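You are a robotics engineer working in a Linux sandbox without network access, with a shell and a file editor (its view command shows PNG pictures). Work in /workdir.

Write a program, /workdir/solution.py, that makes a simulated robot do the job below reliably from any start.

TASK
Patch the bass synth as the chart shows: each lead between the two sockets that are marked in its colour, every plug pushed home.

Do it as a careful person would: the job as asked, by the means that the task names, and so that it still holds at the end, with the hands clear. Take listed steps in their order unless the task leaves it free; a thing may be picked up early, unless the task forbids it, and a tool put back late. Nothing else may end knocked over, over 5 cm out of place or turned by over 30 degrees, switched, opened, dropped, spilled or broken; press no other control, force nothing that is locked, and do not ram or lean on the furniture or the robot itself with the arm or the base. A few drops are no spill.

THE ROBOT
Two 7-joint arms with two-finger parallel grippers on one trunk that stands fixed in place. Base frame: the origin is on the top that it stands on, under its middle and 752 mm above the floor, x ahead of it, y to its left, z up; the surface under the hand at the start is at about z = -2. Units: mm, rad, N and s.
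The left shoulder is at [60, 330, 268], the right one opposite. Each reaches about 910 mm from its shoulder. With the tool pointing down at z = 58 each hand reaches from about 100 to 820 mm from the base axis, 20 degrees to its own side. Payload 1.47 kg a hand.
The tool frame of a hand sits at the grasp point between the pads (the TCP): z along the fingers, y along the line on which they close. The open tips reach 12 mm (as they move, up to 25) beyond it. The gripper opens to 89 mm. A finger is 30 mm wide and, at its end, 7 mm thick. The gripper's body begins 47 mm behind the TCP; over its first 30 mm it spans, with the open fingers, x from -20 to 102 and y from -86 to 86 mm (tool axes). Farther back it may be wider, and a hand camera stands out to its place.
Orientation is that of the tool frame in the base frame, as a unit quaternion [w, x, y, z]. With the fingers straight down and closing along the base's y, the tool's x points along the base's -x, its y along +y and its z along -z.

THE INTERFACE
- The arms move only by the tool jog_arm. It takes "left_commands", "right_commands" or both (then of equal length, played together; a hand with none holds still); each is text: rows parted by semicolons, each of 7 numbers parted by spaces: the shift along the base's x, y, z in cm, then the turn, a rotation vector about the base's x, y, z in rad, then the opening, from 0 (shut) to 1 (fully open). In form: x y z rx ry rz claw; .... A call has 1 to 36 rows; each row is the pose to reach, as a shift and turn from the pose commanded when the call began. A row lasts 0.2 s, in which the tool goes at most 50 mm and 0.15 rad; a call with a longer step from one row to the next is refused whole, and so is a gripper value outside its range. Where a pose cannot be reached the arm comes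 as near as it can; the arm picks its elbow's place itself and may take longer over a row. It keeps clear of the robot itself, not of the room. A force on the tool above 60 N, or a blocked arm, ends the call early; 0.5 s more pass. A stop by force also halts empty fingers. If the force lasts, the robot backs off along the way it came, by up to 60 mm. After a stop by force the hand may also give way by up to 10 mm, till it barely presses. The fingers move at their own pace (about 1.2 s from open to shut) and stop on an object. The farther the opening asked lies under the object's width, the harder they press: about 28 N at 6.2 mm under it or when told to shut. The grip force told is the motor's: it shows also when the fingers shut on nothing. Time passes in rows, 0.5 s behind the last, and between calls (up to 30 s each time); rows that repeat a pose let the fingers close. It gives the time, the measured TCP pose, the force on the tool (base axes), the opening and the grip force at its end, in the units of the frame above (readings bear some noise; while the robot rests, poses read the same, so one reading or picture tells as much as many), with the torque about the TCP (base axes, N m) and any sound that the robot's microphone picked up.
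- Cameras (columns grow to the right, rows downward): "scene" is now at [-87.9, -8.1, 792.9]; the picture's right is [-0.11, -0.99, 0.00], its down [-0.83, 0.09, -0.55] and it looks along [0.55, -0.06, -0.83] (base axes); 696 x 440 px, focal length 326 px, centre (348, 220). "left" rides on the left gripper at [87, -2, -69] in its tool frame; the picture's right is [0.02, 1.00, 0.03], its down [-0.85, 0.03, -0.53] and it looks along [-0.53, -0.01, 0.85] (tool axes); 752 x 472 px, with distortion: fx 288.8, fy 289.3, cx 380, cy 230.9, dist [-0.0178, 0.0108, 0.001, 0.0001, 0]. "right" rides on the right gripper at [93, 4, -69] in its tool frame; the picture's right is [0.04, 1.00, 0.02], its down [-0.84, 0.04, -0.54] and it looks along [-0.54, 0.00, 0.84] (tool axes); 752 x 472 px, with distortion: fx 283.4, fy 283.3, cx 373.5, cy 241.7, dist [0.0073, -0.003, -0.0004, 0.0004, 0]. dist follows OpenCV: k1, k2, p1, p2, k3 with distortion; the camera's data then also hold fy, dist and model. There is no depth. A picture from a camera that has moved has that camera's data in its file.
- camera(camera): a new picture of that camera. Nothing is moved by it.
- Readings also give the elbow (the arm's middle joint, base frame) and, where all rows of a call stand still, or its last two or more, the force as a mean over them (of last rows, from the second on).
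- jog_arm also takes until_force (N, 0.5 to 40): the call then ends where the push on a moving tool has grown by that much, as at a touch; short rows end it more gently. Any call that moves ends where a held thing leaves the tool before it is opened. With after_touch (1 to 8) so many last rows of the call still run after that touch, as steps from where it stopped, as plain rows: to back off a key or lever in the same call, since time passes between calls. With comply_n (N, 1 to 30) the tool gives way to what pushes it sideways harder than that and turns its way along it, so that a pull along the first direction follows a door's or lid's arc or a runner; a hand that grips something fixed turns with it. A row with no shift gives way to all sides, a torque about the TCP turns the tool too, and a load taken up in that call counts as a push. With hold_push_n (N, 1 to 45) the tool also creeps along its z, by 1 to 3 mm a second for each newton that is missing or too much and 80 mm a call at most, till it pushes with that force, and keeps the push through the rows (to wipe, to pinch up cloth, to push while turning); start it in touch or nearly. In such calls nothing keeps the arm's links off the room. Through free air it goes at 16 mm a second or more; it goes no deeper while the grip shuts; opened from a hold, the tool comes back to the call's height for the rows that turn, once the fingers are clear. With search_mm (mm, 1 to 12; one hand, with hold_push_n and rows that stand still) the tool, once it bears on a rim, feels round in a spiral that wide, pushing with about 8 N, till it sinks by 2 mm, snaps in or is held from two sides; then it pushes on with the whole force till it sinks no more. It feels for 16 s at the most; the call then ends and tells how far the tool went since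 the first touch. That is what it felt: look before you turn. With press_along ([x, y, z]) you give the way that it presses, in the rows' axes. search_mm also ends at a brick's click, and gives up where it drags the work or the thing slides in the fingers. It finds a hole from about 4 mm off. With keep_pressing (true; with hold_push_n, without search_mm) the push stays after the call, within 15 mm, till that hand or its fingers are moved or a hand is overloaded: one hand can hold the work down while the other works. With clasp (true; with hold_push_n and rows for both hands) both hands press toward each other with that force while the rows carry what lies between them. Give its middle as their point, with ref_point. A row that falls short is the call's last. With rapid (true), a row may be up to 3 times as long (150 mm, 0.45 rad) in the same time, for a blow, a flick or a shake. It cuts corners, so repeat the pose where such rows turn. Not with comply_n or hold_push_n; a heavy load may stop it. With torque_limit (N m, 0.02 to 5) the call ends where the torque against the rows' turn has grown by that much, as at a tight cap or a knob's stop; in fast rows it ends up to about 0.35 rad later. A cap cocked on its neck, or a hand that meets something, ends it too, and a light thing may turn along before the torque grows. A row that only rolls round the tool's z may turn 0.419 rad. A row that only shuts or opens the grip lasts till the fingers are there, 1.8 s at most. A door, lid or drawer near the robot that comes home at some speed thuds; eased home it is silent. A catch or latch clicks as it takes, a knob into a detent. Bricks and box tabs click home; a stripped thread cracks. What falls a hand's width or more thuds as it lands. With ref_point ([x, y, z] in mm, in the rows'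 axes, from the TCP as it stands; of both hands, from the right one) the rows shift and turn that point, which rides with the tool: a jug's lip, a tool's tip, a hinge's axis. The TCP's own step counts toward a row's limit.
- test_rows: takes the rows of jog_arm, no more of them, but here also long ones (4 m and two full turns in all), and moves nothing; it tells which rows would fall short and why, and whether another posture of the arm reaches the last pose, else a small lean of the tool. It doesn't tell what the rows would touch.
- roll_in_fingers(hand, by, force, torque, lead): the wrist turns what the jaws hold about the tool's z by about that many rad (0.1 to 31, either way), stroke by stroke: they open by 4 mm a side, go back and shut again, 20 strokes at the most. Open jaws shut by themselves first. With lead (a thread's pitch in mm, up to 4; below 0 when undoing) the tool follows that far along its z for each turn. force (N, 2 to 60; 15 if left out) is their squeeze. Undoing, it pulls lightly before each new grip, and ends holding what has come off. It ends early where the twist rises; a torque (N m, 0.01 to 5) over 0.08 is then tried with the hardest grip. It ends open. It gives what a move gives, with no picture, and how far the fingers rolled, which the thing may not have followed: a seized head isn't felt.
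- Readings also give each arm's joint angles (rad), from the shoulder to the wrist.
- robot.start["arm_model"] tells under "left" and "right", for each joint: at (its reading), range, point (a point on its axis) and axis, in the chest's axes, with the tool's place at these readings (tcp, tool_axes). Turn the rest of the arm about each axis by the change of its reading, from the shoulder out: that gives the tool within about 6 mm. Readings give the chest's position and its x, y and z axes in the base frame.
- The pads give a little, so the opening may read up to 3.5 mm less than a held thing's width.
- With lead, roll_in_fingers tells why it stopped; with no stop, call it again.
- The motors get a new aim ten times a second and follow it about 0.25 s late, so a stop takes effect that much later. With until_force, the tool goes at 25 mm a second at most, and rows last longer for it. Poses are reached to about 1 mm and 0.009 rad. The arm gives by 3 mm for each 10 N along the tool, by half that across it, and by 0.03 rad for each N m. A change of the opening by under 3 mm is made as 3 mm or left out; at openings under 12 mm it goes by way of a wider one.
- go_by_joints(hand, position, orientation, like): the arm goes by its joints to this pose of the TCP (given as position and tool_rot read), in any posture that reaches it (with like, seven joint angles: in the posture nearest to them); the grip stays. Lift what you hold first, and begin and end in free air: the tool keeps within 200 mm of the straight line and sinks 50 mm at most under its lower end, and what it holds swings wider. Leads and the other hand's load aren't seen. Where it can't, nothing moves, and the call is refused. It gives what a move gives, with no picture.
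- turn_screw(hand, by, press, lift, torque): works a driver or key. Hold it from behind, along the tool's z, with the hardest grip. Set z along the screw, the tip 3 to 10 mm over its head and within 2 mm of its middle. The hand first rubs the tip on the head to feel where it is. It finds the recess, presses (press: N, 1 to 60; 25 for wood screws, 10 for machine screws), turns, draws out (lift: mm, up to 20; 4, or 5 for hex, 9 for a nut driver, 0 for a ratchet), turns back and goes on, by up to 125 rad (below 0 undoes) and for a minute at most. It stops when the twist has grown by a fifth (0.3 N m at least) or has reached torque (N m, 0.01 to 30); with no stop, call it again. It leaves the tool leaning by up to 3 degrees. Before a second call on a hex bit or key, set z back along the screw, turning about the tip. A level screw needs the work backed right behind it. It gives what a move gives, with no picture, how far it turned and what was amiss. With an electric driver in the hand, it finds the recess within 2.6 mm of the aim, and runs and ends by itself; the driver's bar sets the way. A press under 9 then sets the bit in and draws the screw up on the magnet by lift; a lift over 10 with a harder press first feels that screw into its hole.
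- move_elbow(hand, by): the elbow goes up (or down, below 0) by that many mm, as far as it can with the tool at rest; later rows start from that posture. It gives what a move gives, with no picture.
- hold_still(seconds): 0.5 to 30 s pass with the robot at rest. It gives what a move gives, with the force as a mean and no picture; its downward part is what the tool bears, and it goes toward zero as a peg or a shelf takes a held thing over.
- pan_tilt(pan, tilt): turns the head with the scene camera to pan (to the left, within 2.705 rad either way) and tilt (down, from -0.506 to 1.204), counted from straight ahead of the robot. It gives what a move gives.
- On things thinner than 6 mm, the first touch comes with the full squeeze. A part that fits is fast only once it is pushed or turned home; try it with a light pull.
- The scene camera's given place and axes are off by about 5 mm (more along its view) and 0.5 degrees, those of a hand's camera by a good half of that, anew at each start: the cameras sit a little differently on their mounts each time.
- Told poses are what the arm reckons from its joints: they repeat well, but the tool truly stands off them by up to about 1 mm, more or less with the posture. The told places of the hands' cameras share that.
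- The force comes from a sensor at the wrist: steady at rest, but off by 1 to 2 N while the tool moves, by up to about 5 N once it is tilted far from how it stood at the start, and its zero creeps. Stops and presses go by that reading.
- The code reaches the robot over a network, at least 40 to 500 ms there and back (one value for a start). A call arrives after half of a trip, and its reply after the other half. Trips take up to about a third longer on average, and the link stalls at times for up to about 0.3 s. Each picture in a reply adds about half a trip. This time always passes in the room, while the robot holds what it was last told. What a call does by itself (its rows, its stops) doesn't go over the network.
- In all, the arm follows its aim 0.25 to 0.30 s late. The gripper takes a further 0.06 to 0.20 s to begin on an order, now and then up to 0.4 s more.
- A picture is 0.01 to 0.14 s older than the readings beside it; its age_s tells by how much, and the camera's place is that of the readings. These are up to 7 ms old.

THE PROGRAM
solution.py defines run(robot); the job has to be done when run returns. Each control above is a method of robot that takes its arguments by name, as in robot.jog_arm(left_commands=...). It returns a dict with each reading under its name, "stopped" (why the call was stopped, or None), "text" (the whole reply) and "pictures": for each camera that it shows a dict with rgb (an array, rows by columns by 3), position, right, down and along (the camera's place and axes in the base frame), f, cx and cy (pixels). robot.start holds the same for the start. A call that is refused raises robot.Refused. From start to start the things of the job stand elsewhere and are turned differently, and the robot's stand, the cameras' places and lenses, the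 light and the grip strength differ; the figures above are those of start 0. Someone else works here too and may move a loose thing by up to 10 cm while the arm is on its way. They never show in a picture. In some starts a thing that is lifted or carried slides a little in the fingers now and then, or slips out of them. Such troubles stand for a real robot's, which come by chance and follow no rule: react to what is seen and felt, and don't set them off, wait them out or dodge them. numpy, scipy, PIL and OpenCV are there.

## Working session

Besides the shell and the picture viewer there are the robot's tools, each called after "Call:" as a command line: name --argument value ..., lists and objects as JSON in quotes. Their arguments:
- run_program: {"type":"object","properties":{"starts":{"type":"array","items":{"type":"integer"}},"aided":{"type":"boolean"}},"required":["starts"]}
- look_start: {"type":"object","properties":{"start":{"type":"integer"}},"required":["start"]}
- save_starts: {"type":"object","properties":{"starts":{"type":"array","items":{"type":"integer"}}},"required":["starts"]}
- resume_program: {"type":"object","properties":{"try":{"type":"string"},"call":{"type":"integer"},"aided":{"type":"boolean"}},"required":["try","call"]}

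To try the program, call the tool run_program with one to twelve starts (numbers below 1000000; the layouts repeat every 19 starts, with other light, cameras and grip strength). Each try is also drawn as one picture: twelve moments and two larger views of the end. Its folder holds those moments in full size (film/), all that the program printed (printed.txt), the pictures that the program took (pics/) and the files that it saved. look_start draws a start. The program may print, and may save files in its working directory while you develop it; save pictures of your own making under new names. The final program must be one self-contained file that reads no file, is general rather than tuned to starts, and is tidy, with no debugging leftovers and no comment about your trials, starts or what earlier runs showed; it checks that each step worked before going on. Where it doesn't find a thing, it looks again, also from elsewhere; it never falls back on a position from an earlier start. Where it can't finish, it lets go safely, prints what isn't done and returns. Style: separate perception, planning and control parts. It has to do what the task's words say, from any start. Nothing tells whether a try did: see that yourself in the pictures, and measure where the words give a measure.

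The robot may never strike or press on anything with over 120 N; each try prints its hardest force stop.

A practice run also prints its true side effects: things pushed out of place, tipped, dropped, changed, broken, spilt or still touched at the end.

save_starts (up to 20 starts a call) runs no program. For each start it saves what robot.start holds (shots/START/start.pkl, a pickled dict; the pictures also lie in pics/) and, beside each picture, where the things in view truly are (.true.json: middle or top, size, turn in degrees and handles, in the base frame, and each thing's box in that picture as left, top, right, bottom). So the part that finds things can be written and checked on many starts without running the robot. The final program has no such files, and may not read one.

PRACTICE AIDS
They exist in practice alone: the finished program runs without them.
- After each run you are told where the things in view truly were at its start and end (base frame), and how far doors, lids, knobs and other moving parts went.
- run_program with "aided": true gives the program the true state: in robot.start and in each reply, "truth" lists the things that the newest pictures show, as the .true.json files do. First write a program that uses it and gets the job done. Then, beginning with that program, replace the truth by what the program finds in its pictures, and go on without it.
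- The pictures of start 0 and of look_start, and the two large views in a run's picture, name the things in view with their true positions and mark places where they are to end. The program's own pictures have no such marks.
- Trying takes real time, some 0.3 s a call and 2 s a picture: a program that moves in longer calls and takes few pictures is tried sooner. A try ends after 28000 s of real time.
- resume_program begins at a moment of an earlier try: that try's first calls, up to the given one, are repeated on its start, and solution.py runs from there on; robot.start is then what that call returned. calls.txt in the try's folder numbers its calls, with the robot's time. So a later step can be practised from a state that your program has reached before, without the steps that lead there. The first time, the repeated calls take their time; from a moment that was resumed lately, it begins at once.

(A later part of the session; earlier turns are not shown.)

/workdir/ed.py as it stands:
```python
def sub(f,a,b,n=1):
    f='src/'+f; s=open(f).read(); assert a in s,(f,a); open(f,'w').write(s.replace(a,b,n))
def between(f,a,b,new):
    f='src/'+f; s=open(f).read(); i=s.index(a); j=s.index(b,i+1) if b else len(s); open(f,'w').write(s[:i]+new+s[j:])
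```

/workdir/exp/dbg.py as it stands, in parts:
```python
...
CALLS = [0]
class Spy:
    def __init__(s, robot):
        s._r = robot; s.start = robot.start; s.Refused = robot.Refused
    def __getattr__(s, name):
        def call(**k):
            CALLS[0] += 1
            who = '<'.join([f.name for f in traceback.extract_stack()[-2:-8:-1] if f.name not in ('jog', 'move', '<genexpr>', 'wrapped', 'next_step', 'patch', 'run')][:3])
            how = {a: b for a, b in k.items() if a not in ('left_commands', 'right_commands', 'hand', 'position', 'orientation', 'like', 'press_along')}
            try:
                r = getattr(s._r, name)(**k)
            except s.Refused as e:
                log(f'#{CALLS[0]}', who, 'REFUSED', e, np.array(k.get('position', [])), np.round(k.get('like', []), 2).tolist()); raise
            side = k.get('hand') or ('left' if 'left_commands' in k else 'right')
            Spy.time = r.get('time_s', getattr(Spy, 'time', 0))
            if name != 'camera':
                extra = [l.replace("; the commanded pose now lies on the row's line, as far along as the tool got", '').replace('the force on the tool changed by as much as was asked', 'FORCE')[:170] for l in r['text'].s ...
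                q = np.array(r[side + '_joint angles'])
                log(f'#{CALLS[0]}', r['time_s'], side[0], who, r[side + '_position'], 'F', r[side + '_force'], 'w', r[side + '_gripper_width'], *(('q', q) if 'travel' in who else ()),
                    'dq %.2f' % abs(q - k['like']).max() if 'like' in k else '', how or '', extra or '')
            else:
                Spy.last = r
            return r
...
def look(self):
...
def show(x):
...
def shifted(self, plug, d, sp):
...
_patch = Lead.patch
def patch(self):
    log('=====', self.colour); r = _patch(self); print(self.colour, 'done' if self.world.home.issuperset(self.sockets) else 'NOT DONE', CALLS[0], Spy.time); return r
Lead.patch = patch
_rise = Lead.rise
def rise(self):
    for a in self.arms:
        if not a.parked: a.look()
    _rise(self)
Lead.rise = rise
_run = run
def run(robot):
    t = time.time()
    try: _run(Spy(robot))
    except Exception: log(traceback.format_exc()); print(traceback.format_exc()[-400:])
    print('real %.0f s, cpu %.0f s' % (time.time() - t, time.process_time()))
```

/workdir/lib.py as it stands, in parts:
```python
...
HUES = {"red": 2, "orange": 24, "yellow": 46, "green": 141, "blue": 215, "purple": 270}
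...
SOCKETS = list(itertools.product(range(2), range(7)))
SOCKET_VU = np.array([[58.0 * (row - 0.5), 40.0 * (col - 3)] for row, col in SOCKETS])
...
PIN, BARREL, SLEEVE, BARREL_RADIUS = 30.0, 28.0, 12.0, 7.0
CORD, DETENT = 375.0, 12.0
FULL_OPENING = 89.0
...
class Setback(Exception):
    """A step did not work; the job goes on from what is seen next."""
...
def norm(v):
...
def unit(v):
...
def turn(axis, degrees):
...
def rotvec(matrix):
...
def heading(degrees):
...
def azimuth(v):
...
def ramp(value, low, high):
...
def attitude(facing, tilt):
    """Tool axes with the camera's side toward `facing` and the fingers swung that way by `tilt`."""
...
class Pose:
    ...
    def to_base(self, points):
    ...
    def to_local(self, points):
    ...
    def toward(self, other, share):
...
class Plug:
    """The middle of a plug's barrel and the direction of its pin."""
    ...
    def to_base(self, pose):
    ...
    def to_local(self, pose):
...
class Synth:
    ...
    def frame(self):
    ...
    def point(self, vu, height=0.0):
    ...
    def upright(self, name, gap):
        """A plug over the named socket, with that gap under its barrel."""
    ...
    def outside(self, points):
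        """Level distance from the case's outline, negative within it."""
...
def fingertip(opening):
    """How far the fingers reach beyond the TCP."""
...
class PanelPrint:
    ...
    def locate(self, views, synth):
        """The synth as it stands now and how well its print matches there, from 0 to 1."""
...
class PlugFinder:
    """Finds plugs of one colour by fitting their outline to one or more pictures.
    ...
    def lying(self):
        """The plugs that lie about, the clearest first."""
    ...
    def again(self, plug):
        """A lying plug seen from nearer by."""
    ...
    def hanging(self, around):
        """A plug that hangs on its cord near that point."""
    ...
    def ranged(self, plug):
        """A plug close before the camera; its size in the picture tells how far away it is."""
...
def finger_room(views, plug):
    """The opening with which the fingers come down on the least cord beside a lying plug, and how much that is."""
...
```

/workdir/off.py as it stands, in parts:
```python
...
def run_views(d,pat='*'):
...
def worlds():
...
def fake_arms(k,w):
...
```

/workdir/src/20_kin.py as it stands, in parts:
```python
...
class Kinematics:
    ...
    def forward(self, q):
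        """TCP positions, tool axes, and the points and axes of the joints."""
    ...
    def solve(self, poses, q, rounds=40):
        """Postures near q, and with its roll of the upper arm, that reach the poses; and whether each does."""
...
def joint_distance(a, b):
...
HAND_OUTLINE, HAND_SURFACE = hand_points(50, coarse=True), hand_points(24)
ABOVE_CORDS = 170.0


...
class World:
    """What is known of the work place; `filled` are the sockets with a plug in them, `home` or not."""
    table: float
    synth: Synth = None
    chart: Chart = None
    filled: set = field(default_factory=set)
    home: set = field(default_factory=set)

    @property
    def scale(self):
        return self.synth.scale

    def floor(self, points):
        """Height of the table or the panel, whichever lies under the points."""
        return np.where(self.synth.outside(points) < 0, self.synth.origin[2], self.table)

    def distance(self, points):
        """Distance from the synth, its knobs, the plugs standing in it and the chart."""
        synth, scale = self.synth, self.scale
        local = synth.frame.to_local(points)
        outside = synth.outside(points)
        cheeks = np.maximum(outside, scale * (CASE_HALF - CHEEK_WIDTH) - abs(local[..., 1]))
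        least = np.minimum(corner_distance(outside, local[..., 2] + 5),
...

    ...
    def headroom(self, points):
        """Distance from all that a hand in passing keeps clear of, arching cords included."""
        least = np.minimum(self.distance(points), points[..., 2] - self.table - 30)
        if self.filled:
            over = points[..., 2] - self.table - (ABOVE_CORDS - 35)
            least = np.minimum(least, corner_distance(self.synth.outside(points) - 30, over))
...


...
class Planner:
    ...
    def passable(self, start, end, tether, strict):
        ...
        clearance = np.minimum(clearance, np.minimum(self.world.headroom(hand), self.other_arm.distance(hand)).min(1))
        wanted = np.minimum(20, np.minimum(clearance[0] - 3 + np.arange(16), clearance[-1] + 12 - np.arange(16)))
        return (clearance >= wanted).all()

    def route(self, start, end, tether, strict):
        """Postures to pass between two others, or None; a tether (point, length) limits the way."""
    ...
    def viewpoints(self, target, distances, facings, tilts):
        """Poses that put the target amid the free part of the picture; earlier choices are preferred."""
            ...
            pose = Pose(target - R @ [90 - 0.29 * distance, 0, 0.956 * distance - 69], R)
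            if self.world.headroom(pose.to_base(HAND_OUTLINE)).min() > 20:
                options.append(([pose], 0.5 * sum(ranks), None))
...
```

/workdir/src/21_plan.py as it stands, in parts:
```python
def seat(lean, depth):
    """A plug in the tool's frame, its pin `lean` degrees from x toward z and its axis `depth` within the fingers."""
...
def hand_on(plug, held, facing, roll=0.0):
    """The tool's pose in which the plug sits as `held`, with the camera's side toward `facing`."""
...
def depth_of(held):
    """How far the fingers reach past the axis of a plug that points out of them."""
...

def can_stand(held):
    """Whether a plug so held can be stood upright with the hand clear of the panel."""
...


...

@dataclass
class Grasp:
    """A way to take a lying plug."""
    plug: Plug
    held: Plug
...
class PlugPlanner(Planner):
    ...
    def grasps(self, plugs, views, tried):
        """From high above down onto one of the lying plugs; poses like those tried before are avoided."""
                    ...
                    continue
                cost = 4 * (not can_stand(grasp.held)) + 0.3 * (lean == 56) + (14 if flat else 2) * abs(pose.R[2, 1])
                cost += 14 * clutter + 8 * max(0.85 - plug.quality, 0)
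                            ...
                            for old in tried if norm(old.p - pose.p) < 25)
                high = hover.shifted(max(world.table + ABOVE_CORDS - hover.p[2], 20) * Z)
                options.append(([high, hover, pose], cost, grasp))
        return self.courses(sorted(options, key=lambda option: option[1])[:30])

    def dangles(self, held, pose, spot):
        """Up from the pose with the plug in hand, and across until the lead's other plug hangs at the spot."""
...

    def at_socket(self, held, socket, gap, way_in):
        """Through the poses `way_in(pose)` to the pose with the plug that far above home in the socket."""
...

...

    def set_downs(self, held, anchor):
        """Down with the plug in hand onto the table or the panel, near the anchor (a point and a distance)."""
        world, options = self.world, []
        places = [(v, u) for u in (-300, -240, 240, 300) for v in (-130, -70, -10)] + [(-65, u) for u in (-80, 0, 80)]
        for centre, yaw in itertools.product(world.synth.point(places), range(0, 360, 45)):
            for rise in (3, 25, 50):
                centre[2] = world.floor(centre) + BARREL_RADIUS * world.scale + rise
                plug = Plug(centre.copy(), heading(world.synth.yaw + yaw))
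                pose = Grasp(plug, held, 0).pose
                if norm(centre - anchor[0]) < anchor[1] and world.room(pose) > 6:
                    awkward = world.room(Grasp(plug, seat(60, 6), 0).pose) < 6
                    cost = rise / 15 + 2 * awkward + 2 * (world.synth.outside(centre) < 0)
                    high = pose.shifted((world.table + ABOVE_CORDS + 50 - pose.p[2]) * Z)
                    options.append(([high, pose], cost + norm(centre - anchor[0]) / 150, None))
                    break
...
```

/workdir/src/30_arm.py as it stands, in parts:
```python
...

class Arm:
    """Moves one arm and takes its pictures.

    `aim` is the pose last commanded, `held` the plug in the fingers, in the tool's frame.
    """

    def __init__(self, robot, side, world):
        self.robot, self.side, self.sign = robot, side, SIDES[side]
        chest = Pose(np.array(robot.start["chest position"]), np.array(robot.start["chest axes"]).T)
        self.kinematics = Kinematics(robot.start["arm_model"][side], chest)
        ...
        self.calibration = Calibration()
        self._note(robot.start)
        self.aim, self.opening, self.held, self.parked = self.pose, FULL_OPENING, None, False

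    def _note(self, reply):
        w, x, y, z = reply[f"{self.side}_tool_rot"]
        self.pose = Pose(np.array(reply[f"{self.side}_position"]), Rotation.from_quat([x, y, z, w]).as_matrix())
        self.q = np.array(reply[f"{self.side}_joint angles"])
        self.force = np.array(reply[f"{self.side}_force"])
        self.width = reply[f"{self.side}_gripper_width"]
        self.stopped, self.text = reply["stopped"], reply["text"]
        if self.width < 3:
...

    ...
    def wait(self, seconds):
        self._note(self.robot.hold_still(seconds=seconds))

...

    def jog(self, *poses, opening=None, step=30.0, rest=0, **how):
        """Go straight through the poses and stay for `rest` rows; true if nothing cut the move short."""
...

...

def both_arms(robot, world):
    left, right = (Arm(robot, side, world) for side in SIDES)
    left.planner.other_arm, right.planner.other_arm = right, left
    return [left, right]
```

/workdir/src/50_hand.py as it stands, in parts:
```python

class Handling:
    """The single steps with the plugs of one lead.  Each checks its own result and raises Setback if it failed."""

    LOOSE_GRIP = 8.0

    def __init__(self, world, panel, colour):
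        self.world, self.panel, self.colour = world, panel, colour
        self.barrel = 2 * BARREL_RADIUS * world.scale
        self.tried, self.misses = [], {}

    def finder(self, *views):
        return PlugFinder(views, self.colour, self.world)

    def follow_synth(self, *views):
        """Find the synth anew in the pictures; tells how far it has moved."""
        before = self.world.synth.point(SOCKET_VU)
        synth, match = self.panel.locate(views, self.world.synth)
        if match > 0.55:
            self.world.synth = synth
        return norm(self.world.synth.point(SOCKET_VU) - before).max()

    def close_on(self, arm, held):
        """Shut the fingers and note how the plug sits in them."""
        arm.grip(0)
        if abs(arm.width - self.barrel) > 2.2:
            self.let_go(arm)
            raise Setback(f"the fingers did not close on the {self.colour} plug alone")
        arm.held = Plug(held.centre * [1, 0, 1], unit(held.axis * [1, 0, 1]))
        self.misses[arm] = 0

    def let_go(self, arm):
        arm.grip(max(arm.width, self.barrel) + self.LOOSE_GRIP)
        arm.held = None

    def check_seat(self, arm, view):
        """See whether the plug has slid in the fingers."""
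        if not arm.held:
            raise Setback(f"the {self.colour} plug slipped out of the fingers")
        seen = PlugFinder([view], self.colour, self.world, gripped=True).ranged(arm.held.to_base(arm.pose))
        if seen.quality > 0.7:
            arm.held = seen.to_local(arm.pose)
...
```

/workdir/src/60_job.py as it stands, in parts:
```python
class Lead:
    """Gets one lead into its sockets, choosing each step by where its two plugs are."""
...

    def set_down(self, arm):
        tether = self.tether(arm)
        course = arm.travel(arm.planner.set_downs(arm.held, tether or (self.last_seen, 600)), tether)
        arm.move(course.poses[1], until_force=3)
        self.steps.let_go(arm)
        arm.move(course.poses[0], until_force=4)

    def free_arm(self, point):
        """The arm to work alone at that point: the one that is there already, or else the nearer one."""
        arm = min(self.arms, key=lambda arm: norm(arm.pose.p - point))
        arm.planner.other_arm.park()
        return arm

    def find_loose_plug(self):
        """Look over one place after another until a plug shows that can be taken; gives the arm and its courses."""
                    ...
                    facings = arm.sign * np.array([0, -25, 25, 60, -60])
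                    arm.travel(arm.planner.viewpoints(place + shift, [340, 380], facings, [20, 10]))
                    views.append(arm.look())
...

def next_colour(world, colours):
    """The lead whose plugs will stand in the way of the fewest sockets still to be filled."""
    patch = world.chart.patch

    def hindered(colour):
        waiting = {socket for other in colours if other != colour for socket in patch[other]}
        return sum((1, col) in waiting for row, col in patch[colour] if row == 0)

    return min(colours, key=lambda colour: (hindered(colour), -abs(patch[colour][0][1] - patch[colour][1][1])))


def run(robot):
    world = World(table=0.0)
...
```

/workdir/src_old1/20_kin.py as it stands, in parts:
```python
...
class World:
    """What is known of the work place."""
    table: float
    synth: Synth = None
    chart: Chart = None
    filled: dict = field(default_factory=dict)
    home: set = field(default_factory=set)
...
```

```bash
cd /workdir && cat > e.py <<'E'
from ed import *
f='20_kin.py'
sub(f,'ABOVE_CORDS = 170.0\n','')
sub(f,'''    """What is known of the work place; `filled` are the sockets with a plug in them, `home` or not."""
''','''    """What is known of the work place.

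    `filled` are the sockets with a plug in them, `home` or not; `hanging` is where a lead hangs from a hand.
    """
''')
sub(f,'''    home: set = field(default_factory=set)
''','''    home: set = field(default_factory=set)
    hanging: np.ndarray = None
''')
between(f,'        if self.filled:\n            over','\n\n@dataclass\nclass Course','''        for socket in self.filled:
            least = np.minimum(least, norm(points - self.synth.upright(socket, 0).centre) - self.scale * CORD / 2)
        return least

    def clear_of_cords(self, pose, direction=Z):
        """The first pose along the direction from which the hand can pass freely."""
        lifts = np.outer(np.arange(0, 300, 10), direction)
        clear = self.headroom(pose.to_base(HAND_OUTLINE) + lifts[:, None]).min(1) > 10
        return pose.shifted(lifts[clear.argmax() if clear.any() else -1])
''')
sub(f,'''        wanted = np.minimum(20''','''        if self.world.hanging is not None:
            clearance = np.minimum(clearance, norm((hand - self.world.hanging)[..., :2]).min(1) - 50)
        wanted = np.minimum(20''')
sub(f,'if self.world.headroom(pose.to_base(HAND_OUTLINE)).min() > 20','if self.world.headroom(pose.to_base(HAND_OUTLINE)).min() > 15')

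f='21_plan.py'
between(f,'def can_stand','\n\n@dataclass\nclass Grasp','''def can_insert(held):
    """Whether a plug so held can be stood upright in a socket with the hand clear of the panel."""
    return held.axis[0] > 0 and held.axis[2] > 0.79 and 0 < depth_of(held) < 22


def behind(pose):
    """The level direction toward the camera's side of the hand."""
    return heading(azimuth(pose.R[:, 0]))


def way_to(standing):
    """The poses from which a plug is brought down to where it stands in its socket."""
    return [standing.shifted(160 * Z + 60 * behind(standing)), standing.shifted(85 * Z)]


def catching_spot(synth, socket):
    """Where a plug for that socket is caught: above all cords, in easy reach of both arms."""
    x, y, z = synth.socket(socket)
    return np.array([np.clip(x - 60, 480, 530), np.clip(y, -90, 90), z + 245])


CATCH_SEAT, PUSH_SEAT = seat(56, 12), seat(70, 13)
''')
sub(f,'can_stand(grasp.held)','can_insert(grasp.held)')
sub(f,'''                high = hover.shifted(max(world.table + ABOVE_CORDS - hover.p[2], 20) * Z)
                options.append(([high, hover, pose], cost, grasp))''','''                options.append(([world.clear_of_cords(hover.shifted(80 * Z)), hover, pose], cost, grasp))''')
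between(f,'    def at_socket','    def set_downs','''    def _at_socket(self, held, socket, gap, way_in, margin=2.0):
        """Through the poses `way_in(pose)` to the pose with the plug that far above home in the socket."""
        synth, options = self.world.synth, []
        for aside in range(-90, 61, 6):
            facing = synth.yaw + 180 + self.sign * aside
            pose = hand_on(synth.upright(socket, gap), held, facing)
            pushed = hand_on(synth.upright(socket, 0), PUSH_SEAT, facing)
            room = min(self.world.room(pose, socket), self.world.room(pushed, socket))
            if room > margin:
                options.append((way_in(pose) + [pose], abs(aside) / 25 + 2 * ramp(room, 8, 2), facing))
        return self.courses(options)

    def catches(self, spot, socket):
        """Past two viewpoints to a plug that hangs at the spot, and on with it to the socket."""
        def way_in(pose):
            near, far, catch = (hand_on(Plug(spot, -Z), CATCH_SEAT, azimuth(behind(pose)) + self.sign * aside)
                                for aside in (-20, 20, 0))
            return [view.shifted(110 * behind(view) + 80 * Z) for view in (near, far)] + [catch] + way_to(pose)

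        return self._at_socket(CATCH_SEAT, socket, DETENT, way_in, margin=5)

    def insertions(self, held, socket):
        return self._at_socket(held, socket, DETENT, way_to)

    def reaches(self, socket):
        """With empty fingers to the plug that stands in the socket, from its side."""
        return self._at_socket(PUSH_SEAT, socket, DETENT, lambda pose: [
            self.world.clear_of_cords(pose.shifted(20 * behind(pose)), -pose.R[:, 2])])

    def carries(self, held, pose, paths):
        """Along one of the paths with the plug in hand, the tool turned little; earlier paths are preferred."""
        options = []
        for rank, path in enumerate(paths):
            for share in (0, 0.4, 1):
                R = pose.toward(Pose(pose.p, attitude(-40 * self.sign, 65)), share).R
                options.append(([Pose(place - R @ held.centre, R) for place in path], share + 0.5 * rank, None))
        return self.courses(options)

    def escorts(self, held, pose, twin_path, facing):
        """Beside the other hand on its way, so that the cord leads away from that hand with little slack."""
        offsets = [turn(Z, facing + 180) @ unit([ahead, self.sign * aside, 1]) * 0.87 * CORD * self.world.scale
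                   for ahead, aside in ((0.7, 0.4), (0.7, 0.8), (0.45, 0.5), (0.4, 0.9))]
        return self.carries(held, pose, [twin_path + offset for offset in offsets])

    def hold_downs(self, socket):
        """Down with shut fingers onto the panel, beside the hand that pulls a plug out of the socket."""
        world, options = self.world, []
        u = SOCKET_VU[SOCKETS.index(socket), 1]
        for apart, facing, tilt in itertools.product((140, 160, 185), (30, 60, 90, 120), (-10, -20)):
            R = attitude(world.synth.yaw + self.sign * facing, tilt)
            place = world.synth.point([-66, u + self.sign * apart], 3)
            pose = Pose(place - fingertip(0) * R[:, 2], R)
            if world.synth.outside(place) < -10 and world.room(pose.shifted(5 * Z)) > 3:
                options.append(([world.clear_of_cords(pose, -R[:, 2]), pose], apart / 50 + tilt / 20, None))
        return self.courses(options)

''')
between(f,'    def set_downs',None,'''    def set_downs(self, held, anchor):
        """Down with the plug in hand onto the table or the panel, near the anchor (a point and a distance)."""
        world, options = self.world, []
        places = [(v, u) for u in (-300, -240, 240, 300) for v in (-130, -70)] + [(-65, u) for u in (-80, 0, 80)]
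        for centre, yaw in itertools.product(world.synth.point(places), range(0, 360, 45)):
            for rise in (3, 25, 50):
                centre[2] = world.floor(centre) + BARREL_RADIUS * world.scale + rise
                pose = Grasp(Plug(centre.copy(), heading(world.synth.yaw + yaw)), held, 0).pose
                if norm(centre - anchor[0]) < anchor[1] and world.room(pose) > 6:
                    cost = rise / 15 + 2 * ramp(world.synth.outside(centre), 130, 0) + norm(centre - anchor[0]) / 300
                    options.append(([world.clear_of_cords(pose.shifted(200 * Z)), pose], cost, None))
                    break
        return self.courses(options)
''')

f='30_arm.py'
between(f,'class Arm:','    def __init__','''class Arm:
    """Moves one arm and takes its pictures.

    `aim` is the pose last commanded, `held` the plug in the fingers, in the tool's frame.
    """

    TUG = 4.0

''')
sub(f,'''        self._note(robot.start)
        self.aim, self.opening, self.held, self.parked = self.pose, FULL_OPENING, None, False
''','''        self._note(robot.start)
        self.aim, self.opening, self.held, self.parked = self.pose, FULL_OPENING, None, False

    @property
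    def other(self):
        return self.planner.other_arm
''')
between(f,'        self.stopped, self.text =','    def distance','''
    def _call(self, control, **arguments):
        """Use one of the robot's controls; true if it ran to its end."""
        reply = control(**arguments)
        self.text = reply["text"]
        for arm in (self, self.other):
            arm._note(reply)
        for arm in (self, self.other):
            if arm.held and arm.width < 9:
                arm.held, self.aim, self.other.aim = None, self.pose, self.other.pose
                raise Setback("a plug slipped out of the fingers")
        return not (reply["stopped"] or "out of reach" in self.text)

    def _rows(self, poses):
        rows = [[*(pose.p - self.aim.p) / 10, *rotvec(pose.R @ self.aim.R.T), self.opening / FULL_OPENING]
                for pose in poses]
        return "; ".join(" ".join(f"{value:.5f}" for value in row) for row in rows)

''')
sub(f,'self._note(self.robot.hold_still(seconds=seconds))','self._call(self.robot.hold_still, seconds=seconds)')
between(f,'    def jog(','\n\ndef both_arms','''    def jog(self, *poses, opening=None, step=30.0, rest=0, escorted=False, **how):
        """Go straight through the poses and stay for `rest` rows; true if nothing cut the move short.

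        If escorted, and the other hand holds the same lead, that one shifts along.
        """
        if opening is not None:
            self.opening = opening
        path, self.parked = [], False
        for start, end in zip((self.aim,) + poses, poses or (self.aim,)):
            count = int(max(norm(end.p - start.p) / step, norm(rotvec(end.R @ start.R.T)) / 0.11)) + 1
            path += [start.toward(end, (k + 1) / count) for k in range(count)]
        path += path[-1:] * rest
        for first in range(0, len(path), 36):
            parts = {self: path[first:first + 36]}
            if escorted and self.held and self.other.held:
                parts[self.other] = [self.other.aim.shifted(pose.p - self.aim.p) for pose in parts[self]]
            commands = {f"{arm.side}_commands": arm._rows(part) for arm, part in parts.items()}
            done = self._call(self.robot.jog_arm, **commands, **how)
            for arm, part in parts.items():
                arm.aim = part[-1] if done else arm.pose
            if not done:
                return False
        return True

    def move(self, *poses, **how):
        """Like jog, from free air: what the arm stands off its aim is made up for."""
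        self.aim = self.pose
        return self.jog(*poses, **how)

    def ease(self, *poses, **how):
        """Like move, but slowly, and stopping at a touch or at the tug of a cord."""
        return self.move(*poses, until_force=self.TUG, **how)

    def grip(self, opening):
        if opening != self.opening:
            self.jog(opening=opening)

    def rise(self, direction=Z):
        """Draw the hand out of the cords; one that has caught on it is slipped off sideways."""
        for attempt in range(10):
            clear = self.planner.world.clear_of_cords(self.pose, direction)
            if norm(clear.p - self.pose.p) < 15 or self.ease(clear, escorted=True):
                return
            slack = self.pose.shifted(-8 * direction)
            self.ease(slack, escorted=True)
            self.ease(slack.shifted(-40 * turn(Z, 110 * attempt) @ behind(slack)), escorted=True)
        raise Setback(f"the {self.side} hand is caught in the cords")

    def swing(self, q, pose=None):
        """Go by the joints to a posture, and exactly to the pose if one is given; false if the robot can't."""
        if pose is None:
            p, R, _, _ = self.kinematics.forward(q[None])
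            pose = Pose(p[0], R[0])
        x, y, z, w = Rotation.from_matrix(pose.R).as_quat().tolist()
        try:
            done = self._call(self.robot.go_by_joints, hand=self.side, position=pose.p.tolist(),
                              orientation=[w, x, y, z], like=q.tolist())
        except self.robot.Refused:
            return False
        self.aim, self.parked = self.pose, False
        return done

    def glide(self, q, pose=None, escorted=False):
        """Like swing, but gently enough for a lead in the fingers."""
        p, R, _, _ = self.kinematics.forward(np.linspace(self.q, q, 2 + int(joint_distance(self.q, q) / 0.3))[1:])
        poses, start = list(map(Pose, p, R)), self.pose
        if self.ease(*poses[:-1], pose or poses[-1], escorted=escorted):
            return True
        if "out of reach" in self.text:
            return False
        self.ease(self.pose.shifted(30 * unit(start.p - self.pose.p)), escorted=escorted)
        raise Setback("the lead has caught on something")

    def ranked(self, courses):
        """The best courses first; a hand with a plug must not wind the cord up by a long way round."""
        return sorted(courses, key=lambda c: c.cost + (0.8 if self.held else 0.3) * joint_distance(c.first, self.q))

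    def travel(self, courses, tether=None, **how):
        """Go to the beginning of the best of the courses that can be reached, and return that one."""
        if not self.held:
            self.rise()
        go = self.glide if self.held else self.swing
        for strict, course in itertools.product((True, False), self.ranked(courses)[:8]):
            stops = self.planner.route(self.q, course.first, tether, strict)
            if stops is not None and all(go(q, **how) for q in stops) and go(course.first, course.poses[0], **how):
                return course
        raise Setback(f"the {self.side} arm found no way")

    def park(self):
        """Draw the arm back to its own side, as far out as there is room."""
        if not self.parked:
            places = (480, 400, 320) if self.planner.world.chart else (280,)
            self.travel(self.planner.courses([
                ([Pose(np.array([320.0, out * self.sign, 340.0]), attitude(facing, 0))], -out / 300, None)
                for out in places for facing in range(0, 360, 60)]))
            self.parked = True
''')

open('src/50_hand.py','w').write('''

class Handling:
    """The single steps with the plugs of one lead.  Each checks its own result and raises Setback if it failed."""

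    LOOSE_GRIP = 8.0
    # Where a pin is tried round its hole, toward the camera and across: a picture tells the distance least well.
    TAPS = [(-1.5, 0), (-5, 0), (2, 0), (-8.5, 0), (5.5, 0), (-12, 0), (-3, 3), (-3, -3), (1, 3), (1, -3)]

    def __init__(self, world, panel, colour):
        self.world, self.panel, self.colour = world, panel, colour
        self.barrel = 2 * BARREL_RADIUS * world.scale
        self.tried, self.misses = [], {}

    def finder(self, *views):
        return PlugFinder(views, self.colour, self.world)

    def follow_synth(self, *views):
        """Find the synth anew in the pictures; true if it shows."""
        synth, match = self.panel.locate(views, self.world.synth)
        if match > 0.6:
            self.world.synth = synth
        return match > 0.6

    def check_synth(self, arm, view):
        """Make sure that the synth still stands where the hand is heading; if it doesn't show, step back and look."""
        before = self.world.synth.point(SOCKET_VU)
        if self.follow_synth(view):
            if norm(self.world.synth.point(SOCKET_VU) - before).max() < 15:
                return
        else:
            for _ in range(2):
                pose = arm.pose
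                arm.ease(Pose(pose.p + 25 * (behind(pose) + Z), turn(pose.R[:, 1], 18) @ pose.R), escorted=True)
                if self.follow_synth(arm.look()):
                    break
        raise Setback("the synth has moved")

    def close_on(self, arm, held):
        """Shut the fingers and note how the plug sits in them."""
        self.pinch(arm)
        arm.held = Plug(held.centre * [1, 0, 1], unit(held.axis * [1, 0, 1]))
        self.misses[arm] = 0

    def pinch(self, arm):
        arm.grip(0)
        if abs(arm.width - self.barrel) > 2.2:
            self.let_go(arm)
            raise Setback("the fingers did not close on the plug alone")

    def let_go(self, arm):
        arm.held = None
        arm.grip(max(arm.width, self.barrel) + self.LOOSE_GRIP)

    def check_seat(self, arm, view):
        """See whether the plug has slid in the fingers."""
        seen = PlugFinder([view], self.colour, self.world, gripped=True).ranged(arm.held.to_base(arm.pose))
        if seen.quality > 0.7:
            arm.held = seen.to_local(arm.pose)

    def pick_up(self, arm, courses):
        arm.grip(56)
        course = arm.travel(courses)
        grasp = course.detail
        self.tried.append(grasp.pose)
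        if not arm.ease(course.poses[1]):
            raise Setback("something is in the way above the plug")
        view = arm.look()
        plug = self.finder(view).again(grasp.plug)
        if plug.quality < 0.62 or norm(plug.centre - grasp.plug.centre) > 10:
            raise Setback("the plug is not where it was seen")
        grasp = replace(grasp, plug=plug)
        arm.grip(finger_room([view], plug)[0])
        if arm.move(grasp.pose.shifted(15 * grasp.away), step=8):
            if not arm.move(grasp.pose.shifted(-5 * grasp.away), step=1.2, until_force=3):
                arm.move(arm.pose.shifted(0.8 * grasp.away))
        self.close_on(arm, plug.to_local(arm.pose))
        self.tried.pop()
        arm.ease(arm.pose.shifted(15 * grasp.away), course.poses[0])

    def dangle(self, arm, spot, tether=None):
        """Lift the lead by the plug in hand until its other plug hangs at the spot."""
        course = arm.travel(arm.planner.dangles(arm.held, arm.pose, spot), tether)
        if not arm.ease(course.poses[1]):
            raise Setback("the lead could not be carried over the synth")

    def hand_over(self, holder, socket):
        """The holder lets the lead's free plug hang, and the other hand takes it out of the air."""
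        catcher, spot = holder.other, catching_spot(self.world.synth, socket)
        self.misses[holder] += 1
        catcher.park()
        self.dangle(holder, spot)
        self.world.hanging = spot
        try:
            catcher.grip(FULL_OPENING)
            course = catcher.travel(catcher.planner.catches(spot, socket))
            for _ in range(3):
                if self.catch(catcher, self.watch(catcher, course.poses[:2], spot), course.detail):
                    self.misses[holder] = 0
                    return
                catcher.move(catcher.pose.shifted(50 * behind(catcher.pose)), course.poses[0], opening=FULL_OPENING)
            raise Setback("the hanging plug could not be caught")
        finally:
            if not catcher.held:
                catcher.park()
            self.world.hanging = None

    def watch(self, arm, viewpoints, spot):
        """The hanging plug, once it is seen to be at rest."""
        view, last = arm.look(), Plug(spot, -Z)
        for k in range(1, 14):
            arm.move(viewpoints[k % 2])
            earlier, view = view, arm.look()
            plug = self.finder(earlier, view).hanging(spot)
            if min(plug.quality, last.quality) > 0.7 and norm(plug.centre - last.centre) < 2 + k / 4:
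                return plug
            last = plug
        raise Setback("no plug hangs under the hand")

    def catch(self, arm, plug, facing):
        """Close the fingers on a hanging plug; true if it then sits well in them."""
        arm.move(hand_on(plug, CATCH_SEAT, facing).shifted(45 * heading(facing)), opening=50)
        for _ in range(3):
            arm.move(hand_on(plug, CATCH_SEAT, facing), step=8, rest=3)
            plug = self.finder(arm.look()).ranged(plug)
            if plug.quality < 0.7:
                return False
            if norm(plug.to_local(arm.pose).centre - CATCH_SEAT.centre) < 5.5:
                break
        with suppress(Setback):
            self.close_on(arm, plug.to_local(arm.pose))
            self.check_seat(arm, arm.look())
            if norm(arm.held.centre - CATCH_SEAT.centre) < 9:
                return True
        self.let_go(arm)
        return False

    def hand_back(self, giver, socket):
        """With a plug in each hand: the giver lets its own hang from the other hand, so as to take it anew."""
        keeper, spot = giver.other, catching_spot(self.world.synth, socket)
        reach = 0.9 * CORD * self.world.scale
        if giver.pose.p[2] > keeper.pose.p[2]:
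            paths = [spot + np.array([[ahead, 210 * giver.sign, 190], [0, 60 * giver.sign, 45]]) for ahead in (70, 20)]
            release = giver.travel(giver.planner.carries(giver.held, giver.pose, paths), (keeper.pose.p, reach)).poses[1]
        else:
            release = Pose(spot + 45 * Z, giver.pose.R)
            giver.ease(release, escorted=True)
        self.dangle(keeper, spot, (giver.pose.p, reach))
        giver.ease(release)
        self.let_go(giver)
        giver.ease(giver.pose.shifted(-120 * giver.pose.R[:, 2]), opening=FULL_OPENING)

    def insert(self, arm, socket, tether):
        """Feel the plug in hand into the socket, as far as it goes lightly, and let it stand there."""
        world, other = self.world, arm.other
        self.misses[arm] += 1
        courses = arm.ranked(arm.planner.insertions(arm.held, socket))
        if other.held and courses:
            path = np.array([pose.p for pose in [arm.pose] + courses[0].poses])
            other.travel(other.planner.escorts(other.held, other.pose, path, courses[0].detail), (arm.pose.p, CORD))
        facing = arm.travel(courses, tether, escorted=True).detail
        view = arm.look()
        self.check_seat(arm, view)
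        self.check_synth(arm, view)
        standing = hand_on(world.synth.upright(socket, DETENT), arm.held, facing)
        touching = standing.shifted((PIN * world.scale - DETENT) * Z)
        if not arm.ease(way_to(standing)[1], touching.shifted(8 * Z), escorted=True):
            raise Setback("something is in the way above the socket")
        for back, across in self.TAPS:
            arm.move(touching.shifted(back * behind(touching) + across * touching.R[:, 1] + 3 * Z), step=4, rest=2)
            idle = arm.force
            if self.press(arm, touching.p[2] - 3.5, 3.5, 2, idle):
                self.press(arm, standing.p[2], 7, 4, idle)
            if arm.pose.p[2] < standing.p[2] + 6:
                world.filled.add(socket)
                arm.jog(arm.pose)
                self.let_go(arm)
                return facing
            arm.jog(arm.pose.shifted((touching.p[2] + 3 - arm.pose.p[2]) * Z), step=4)
        raise Setback("the plug did not find its hole")

    @staticmethod
    def press(arm, height, force, stride, idle):
        """Go straight down or up to that height with up to that force, giving way sideways; true if it is reached."""
        way = np.sign(height - arm.pose.p[2])
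        for _ in range(25):
            load, before = arm.force - idle, arm.pose.p[2]
            step = min(stride, 0.5 * (force + way * load[2]))
            arm.jog(arm.aim.shifted(0.3 * load * [1, 1, 0] + way * step * Z), rest=1)
            if way * (arm.pose.p[2] - height) > 0:
                return True
            if abs(arm.pose.p[2] - before) < 0.15 and -way * (arm.force - idle)[2] > 0.75 * force:
                break
        return False

    def gap_under(self, view, socket):
        """How far the plug in the socket stands above home, or None if it doesn't show."""
        plug = self.finder(view).shifted(self.world.synth.upright(socket, 9), [Z, view.camera.R[:, 0]], [13, 3])
        return plug.centre[2] - self.world.synth.upright(socket, 0).centre[2] if plug.quality > 0.55 else None

    def reach_round(self, arm, socket):
        """Bring the open fingers round a standing plug from its side, under its arching cord."""
        arm.rise()
        arm.grip(FULL_OPENING)
        facing = arm.travel(arm.planner.reaches(socket)).detail
        self.check_synth(arm, arm.look())
        arm.grip(self.barrel + self.LOOSE_GRIP + 2)
        around = hand_on(self.world.synth.upright(socket, DETENT), PUSH_SEAT, facing)
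        if not (arm.ease(around.shifted(20 * behind(around))) and arm.move(around, step=3, until_force=6)):
            raise Setback("something is in the way of the plug")
        return facing

    def take_hold(self, arm, socket, facing):
        """With the open fingers round a standing plug: grip it squarely; gives the gap under it and the idle force."""
        synth = self.world.synth
        arm.move(hand_on(synth.upright(socket, DETENT), PUSH_SEAT, facing), step=4)
        seen = self.gap_under(arm.look(), socket)
        gap = DETENT * (socket not in self.world.home) if seen is None else seen
        if abs(gap - DETENT) > 2.5:
            arm.move(hand_on(synth.upright(socket, gap), PUSH_SEAT, facing), step=4)
        idle = arm.force
        arm.grip(0)
        if seen is None and arm.width < 9:
            self.world.filled.discard(socket)
            self.world.home.discard(socket)
        self.pinch(arm)
        return gap, idle

    def push_home(self, arm, socket, facing):
        """With the open fingers round a standing plug: push it straight down until it is seen to sit on the panel."""
        for force in (32, 55):
            gap, idle = self.take_hold(arm, socket, facing)
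            top = arm.pose.p[2]
            try:
                self.press(arm, top - gap - 3, force, 5, idle)
            finally:
                arm.jog(arm.pose, step=8, rest=1)
                self.let_go(arm)
            seen = self.gap_under(arm.look(), socket)
            if (gap - top + arm.pose.p[2] if seen is None else seen) < 2:
                self.world.home.add(socket)
                return
        raise Setback("the plug is not home yet")

    def pull_out(self, arm, socket):
        """Take a plug out of its socket again, while the other hand holds the synth down."""
        helper = arm.other
        helper.park()
        gap, idle = self.take_hold(arm, socket, self.reach_round(arm, socket))
        try:
            helper.grip(0)
            down = helper.travel(helper.planner.hold_downs(socket)).poses[1]
            if not helper.ease(down.shifted(10 * Z)):
                raise Setback("something is in the way above the panel")
            self.press(helper, down.p[2] - 20, 45, 6, helper.force)
            free = self.press(arm, arm.pose.p[2] + DETENT + 4 - gap, 48, 4, idle)
        except Setback:
            free = False
        helper.jog(helper.pose.shifted(10 * Z), step=6)
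        if free:
            self.close_on(arm, PUSH_SEAT)
            self.world.filled.discard(socket)
            self.world.home.discard(socket)
        else:
            arm.jog(arm.pose, step=8)
            self.let_go(arm)
        helper.rise(-helper.pose.R[:, 2])
        helper.park()
        if not (free and arm.ease(arm.pose.shifted(160 * Z))):
            raise Setback("the plug could not be pulled out")

    def back_out(self, arm):
        """Draw the open fingers off a plug and up out of the cords."""
        arm.ease(arm.pose.shifted(20 * behind(arm.pose) + 8 * Z))
        arm.rise(-arm.pose.R[:, 2])
''')

f='60_job.py'
between(f,'    def patch(self)','    def set_down','''    def patch(self):
        setbacks = 0
        while not self.world.home.issuperset(self.sockets) and setbacks < self.SETBACKS:
            try:
                self.next_step()
            except Setback as setback:
                print(f"{self.colour} lead: {setback}")
                setbacks += 1
                self.withdraw()

    def next_step(self):
        world, steps = self.world, self.steps
        holders = sorted((arm for arm in self.arms if arm.held), key=lambda arm: arm.pose.p[2])
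        empty = [socket for socket in self.sockets if socket not in world.filled]
        filled = sorted(world.filled.intersection(self.sockets), key=lambda socket: socket in world.home)
        if not empty:
            arm = self.arm_for(filled[0])
            arm.other.park()
            steps.push_home(arm, filled[0], steps.reach_round(arm, filled[0]))
            steps.back_out(arm)
        elif len(holders) == len(empty):
            self.plug_in(holders, empty)
        elif holders and steps.misses[holders[0]] > 2:
            self.set_down(holders[0])
        elif holders:
            steps.hand_over(holders[0], self.first_of(empty, holders[0].other))
        elif filled:
            steps.pull_out(self.arm_for(filled[0]), filled[0])
        else:
            steps.pick_up(*self.find_loose_plug())

    @staticmethod
    def first_of(sockets, arm):
        """The front socket is filled first; else the one on the arm's side."""
        return max(sockets, key=lambda socket: (socket[0], arm.sign * socket[1]))

    def arm_for(self, socket):
        """The arm on whose side of the panel the socket is."""
        return max(self.arms, key=lambda arm: arm.sign * (socket[1] - 3 + self.world.synth.origin[1] / 1000))

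    def plug_in(self, holders, empty):
        arm, steps = holders[0], self.steps
        socket = self.first_of(empty, arm)
        for holder in holders:
            if not can_insert(holder.held) or steps.misses[holder] > 2:
                return steps.hand_back(holder, socket) if holder.other.held else self.set_down(holder)
        if not arm.other.held:
            arm.other.park()
        steps.push_home(arm, socket, steps.insert(arm, socket, self.tether()))
        steps.back_out(arm)

    def tether(self):
        """The point to which the cord ties the free plug once the other is in, and how far it reaches from there."""
        for socket in self.world.filled.intersection(self.sockets):
            return self.world.synth.upright(socket, 40).centre, 0.78 * CORD * self.world.scale
        return None

''')
between(f,'    def set_down','    def find_loose_plug','''    def set_down(self, arm):
        tether = self.tether()
        course = arm.travel(arm.planner.set_downs(arm.held, tether or (self.last_seen, 600)), tether)
        arm.ease(course.poses[1])
        self.steps.let_go(arm)
        arm.ease(course.poses[0])

''')
sub(f,'arm.planner.other_arm.park()\n            arm.grip(FULL_OPENING)','arm.other.park()\n            arm.rise()\n            arm.grip(FULL_OPENING)')
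sub(f,'[340, 380]','[340, 380, 440]')
between(f,'    def rise(self)','\n\ndef next_colour','''    def withdraw(self):
        """After a setback, bring the hands up out of the things."""
        for arm in sorted(self.arms, key=lambda arm: arm.pose.p[2]):
            with suppress(Setback):
                arm.rise()
''')
between(f,'def next_colour','def run','''def next_colour(world, colours):
    """The lead whose plugs will stand in the way of the fewest sockets still to be filled; front sockets first."""
    patch = world.chart.patch

    def hindered(colour):
        waiting = {socket for other in colours if other != colour for socket in patch[other]}
        return sum((1, col) in waiting for row, col in patch[colour] if row == 0)

    return min(colours, key=lambda colour: (hindered(colour), -sum(row for row, _ in patch[colour]), min(patch[colour])))


''')
E
python3 e.py && python3 - <<'E'
s=open('/workdir/exp/dbg.py').read()
s=s.replace("('jog', 'move', '<genexpr>',","('jog', 'move', 'ease', '_call', '<genexpr>', 'after', 'plug_in',")
s=s.replace("side = k.get('hand') or ('left' if 'left_commands' in k else 'right')","side = k.get('hand') or next((a[:-9] for a in k if a.endswith('_commands')), 'right'); oth = 'left' if side == 'right' else 'right'")
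s=s.replace("*(('q', q) if 'travel' in who else ()),","*(('q', q) if 'travel' in who else ()), *(('M', r[side + '_moment']) if 'rise' in who or r['stopped'] else ()), *(('other', r[oth + '_position'], r[oth + '_force']) if oth + '_commands' in k or norm(np.array(r[oth + '_force'])) > 2.5 else ()),")
s=s.replace("'left joints', 'right joints', 'truth')","'left joints', 'right joints', 'truth', 'stops so far')")
i=s.index('_rise = Lead.rise'); j=s.index('_run = run')
s=s[:i]+'''def scene(robot, tag):
    r = robot.camera(camera='scene'); cv2.imwrite(f'v{CALLS[0]:04d}_{tag}_scene.png', np.array(r['pictures']['scene']['rgb'], np.uint8)[..., ::-1])
_ease = Arm.ease
def ease(self, *a, **k):
    ok = _ease(self, *a, **k)
    if not ok:
        text = self.text
        for a in (self, self.other):
            if not a.parked: a.look()
        scene(self.robot, 'ease'); self.text = text
    return ok
Arm.ease = ease
'''+s[j:]
open('/workdir/exp/dbg.py','w').write(s)
E
cat > t4.py <<'E'
from off import *
W=worlds()
for k in map(int,sys.argv[1:]):
    w=W[k]; w.filled=set(); vs,_=run_views(glob.glob(f'runs/01[12]_start{k}')[-1],'*run')
    cols=list(HUES)
    while cols:
        c=next_colour(w,cols); cols.remove(c)
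        arms=fake_arms(k,w); A=arms[0] if c in('blue','orange','purple') else arms[1]; B=A.other
        V=[v for v in vs if v.side==A.side]
        if not V: continue
        t=time.time()
        ps=PlugFinder(V,c,w).lying()[:2]
        def go(arm,cs,tether=None,stay=False):
            for strict,c in itertools.product((1,0),arm.ranked(cs)[:8]):
                st=arm.planner.route(arm.q,c.first,tether,strict)
                if st is not None:
                    s='%.1f/d%.1f/%d%s'%(c.cost,joint_distance(c.first,arm.q),len(st),'' if strict else 'L'); arm.q,arm.pose=(c.first,c.poses[0]) if stay else (c.last,c.poses[-1]); return c,s
            raise Setback(str(len(cs)))
        def to(arm,pose):
            q,ok=arm.kinematics.solve([pose],arm.q[None]); arm.q,arm.pose=q[0],pose
            if not ok[0]: out.append('UNREACH')
        def park(a): P=fake_arms(k,w)[a.sign<0]; a.q,a.pose,a.held=P.q,P.pose,None
        out=[]
        try:
            g,s=go(A,A.planner.grasps(ps,V,[]),stay=True); h=A.held=g.detail.held; out+=['g',s,'%.0f'%np.degrees(np.arctan2(h.axis[2],h.axis[0]))]
            while True:
                so=Lead.first_of(w.chart.patch[c],B); s2=[x for x in w.chart.patch[c] if x!=so][0]; spot=catching_spot(w.synth,so)
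                out+=['d']; d,s=go(A,A.planner.dangles(A.held,A.pose,spot)); out+=[s]
                w.hanging=spot
                out+=['c']; b,s=go(B,B.planner.catches(spot,so),stay=True); to(B,b.poses[2]); B.held=CATCH_SEAT; out+=[s,'%.0f'%(b.detail-w.synth.yaw)]; w.hanging=None
                if can_insert(A.held): break
                paths = [spot + np.array([[ahead, 210 * A.sign, 190], [0, 60 * A.sign, 45]]) for ahead in (70, 20)]
                out+=['SWAP']; d,s=go(A,A.planner.carries(A.held,A.pose,paths),(B.pose.p,337),True); out+=[s]
                d,s=go(B,B.planner.dangles(B.held,B.pose,spot),(A.pose.p,337)); out+=[s]; park(A); A,B=B,A
            cs=B.ranked(B.planner.insertions(B.held,so)); path=np.array([p.p for p in [B.pose]+cs[0].poses])
            out+=['e']; e,s=go(A,A.planner.escorts(A.held,A.pose,path,cs[0].detail),(B.pose.p,CORD),True); out+=[s]
            out+=['B']; b,s=go(B,cs); out+=[s]; A.q,A.pose=e.last,e.poses[-1]; w.filled.add(so); park(B)
            out+=['A']; b,s=go(A,A.planner.insertions(A.held,s2),(w.synth.upright(so,40).centre,290)); out+=[s,'%.0f'%(b.detail-w.synth.yaw)]
        except Setback as e: out+=['FAIL',e]; w.hanging=None
        w.filled|=set(w.chart.patch[c])
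        print(k,c[0],*out,flush=True)
E
(python3 t4.py 0 2 8 > /tmp/a.txt 2>&1 &  python3 t4.py 11 1 6 > /tmp/b.txt 2>&1; wait); cat /tmp/a.txt /tmp/b.txt
```

```text
0 y g 0.5/d2.2/0 60 d 0.1/d1.5/0 c 0.8/d2.2/0 168 e 0.0/d0.6/0 B 0.0/d0.4/0 A 0.1/d1.7/0 180
0 p g 0.0/d1.9/0 60 d 0.2/d1.1/0 c 3.7/d2.6/0 198 e 0.0/d0.8/0 B 0.3/d1.1/0 A 0.0/d2.0/2 180
0 g g 1.4/d2.9/0 60 d 0.4/d3.1/0 c 0.4/d2.1/0 174 e 0.0/d0.7/0 B 0.0/d0.3/0 A 0.3/d1.8/1 180
0 o g 0.3/d1.8/0 60 d 0.3/d1.2/0 c 2.9/d2.2/0 192 e 0.0/d0.7/0 B 0.3/d0.4/0 A 0.0/d2.0/1 180
0 b g 0.9/d1.8/0 60 d 0.3/d1.4/0 c 2.6/d2.2/0 192 e 0.0/d0.7/0 B 0.3/d0.3/0 A 0.3/d2.0/1 180
0 r g 0.3/d2.7/0 60 d 0.7/d3.1/0 c 1.1/d2.1/0 174 e 0.0/d0.7/0 B 0.2/d0.3/0 A 0.3/d1.8/1 180
2 y g 4.0/d1.2/0 180 d 0.3/d1.7/0 c 2.5/d2.2/0 168 SWAP 0.1/d1.0/0 0.0/d1.5/0 d 0.0/d0.0/0 c 2.0/d2.1/0 180 e 0.0/d0.7/0 B 0.0/d0.4/0 A 0.0/d1.8/1 180
2 p g 0.0/d2.1/0 60 d 0.1/d1.2/0 c 2.4/d2.1/0 180 e 0.0/d0.7/0 B 0.8/d0.3/0 A 0.0/d1.8/1 180
2 g g 1.7/d2.4/0 60 d 0.4/d2.0/0 c 0.1/d2.0/0 180 e 0.4/d0.3/0 B 0.0/d0.3/0 A 0.8/d1.9/2 180
2 o g 0.4/d1.8/0 60 d 0.2/d1.5/0 c 1.8/d2.2/0 186 e 0.0/d0.6/0 B 0.8/d0.3/0 A 0.0/d1.8/1 180
2 b g 0.9/d1.7/0 60 d 0.5/d1.5/0 c 1.5/d2.1/0 180 e 0.4/d0.4/0 B 1.1/d0.4/0 A 0.8/d2.2/1 180
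2 r g 4.0/d1.0/0 180 d 0.2/d2.1/0 c 2.0/d2.1/0 174 SWAP 0.2/d1.1/0 0.0/d1.5/0 d 0.0/d0.1/0 c 2.5/d2.1/0 180 e 0.0/d0.8/0 B 0.8/d0.4/0 A 0.8/d1.9/1 180
8 y g 0.5/d2.6/0 60 d 0.4/d1.6/0 c 1.5/d3.3/2 174 e 0.0/d0.6/0 B 0.3/d0.6/0 A 0.0/d1.8/1 180
8 p g 1.9/d4.1/0L 60 d 0.8/d2.7/0 c 4.1/d2.1/0 270 e 0.0/d1.0/0 B 0.5/d2.7/1 A 0.0/d2.2/1 180
8 g g 0.9/d2.4/0 60 d 0.4/d1.6/0 c 1.8/d3.4/2 180 e 0.0/d0.6/0 B 0.3/d1.0/0 A 0.5/d1.8/2 180
8 o g 1.6/d3.8/0L 60 d 1.2/d1.5/0 c FAIL 0
8 b g 2.0/d1.9/0 60 d 1.2/d2.4/1 c FAIL 0
8 r g 1.5/d2.3/0 60 d 0.4/d1.7/0 c 1.2/d2.1/0L 186 e 0.0/d0.6/0 B 0.8/d0.7/0 A 0.5/d1.8/2 180
11 y g 2.1/d3.1/0 60 d 0.2/d3.2/0 c 0.9/d2.3/0 174 e 0.0/d0.7/0 B 0.0/d0.5/0 A 0.3/d1.8/0 174
11 p g 0.2/d2.1/0 60 d 0.1/d1.0/0 c 4.1/d1.7/0 270 e 0.5/d0.9/0 B 0.9/d1.9/0 A 0.0/d2.2/1 180
11 g g 1.5/d2.9/0 60 d 0.7/d3.0/0 c 0.9/d2.3/0 174 e 0.0/d0.7/0 B 0.0/d0.3/0 A 1.0/d1.8/0 180
11 o g 0.4/d1.9/0 60 d 0.4/d1.2/0 c 1.3/d2.0/0 186 e 0.0/d0.6/0 B 0.9/d0.3/0 A 0.0/d2.1/1 180
11 b g 0.8/d2.0/0 60 d 0.1/d1.4/0 c FAIL 0
11 r g 1.8/d3.2/0 60 d 0.6/d3.1/0 c 1.3/d2.2/0 180 e 0.0/d0.7/0 B 0.9/d0.3/0 A 1.7/d1.9/0 180
1 y g 1.5/d2.3/0 60 d 0.2/d1.9/0 c 0.4/d2.2/0L 180 e 0.0/d0.8/0 B 0.0/d0.4/0 A 0.0/d1.5/1 180
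1 p g 1.4/d4.1/0 60 d 0.3/d3.2/0 c 4.0/d1.8/0 270 e 0.0/d0.8/0 B 0.3/d2.7/1 A 0.0/d2.1/1 180
1 g g 1.3/d2.2/0 60 d 0.5/d1.8/0 c 0.6/d2.0/0L 192 e 0.0/d0.6/0 B 0.1/d0.5/0 A 0.3/d2.2/1 180
1 o g 1.2/d4.0/0 60 d 1.0/d1.6/0 c 1.8/d2.1/0 198 e 1.6/d0.4/0 B 0.3/d0.4/0 A 0.1/d3.7/0 180
1 b g 1.4/d3.9/0 60 d 1.2/d1.6/0 c 1.8/d2.1/0 198 e 1.7/d0.4/0 B 0.3/d0.6/0 A 0.4/d3.8/0 180
1 r g 1.1/d2.1/0 60 d 0.4/d2.1/0 c 0.8/d2.1/0L 186 e 0.0/d0.9/0 B 0.3/d0.4/0 A 0.3/d1.5/1 180
Traceback (most recent call last):
  File "/workdir/t4.py", line 4, in <module>
    w=W[k]; w.filled=set(); vs,_=run_views(glob.glob(f'runs/01[12]_start{k}')[-1],'*run')
      ~^^^
KeyError: 6
```

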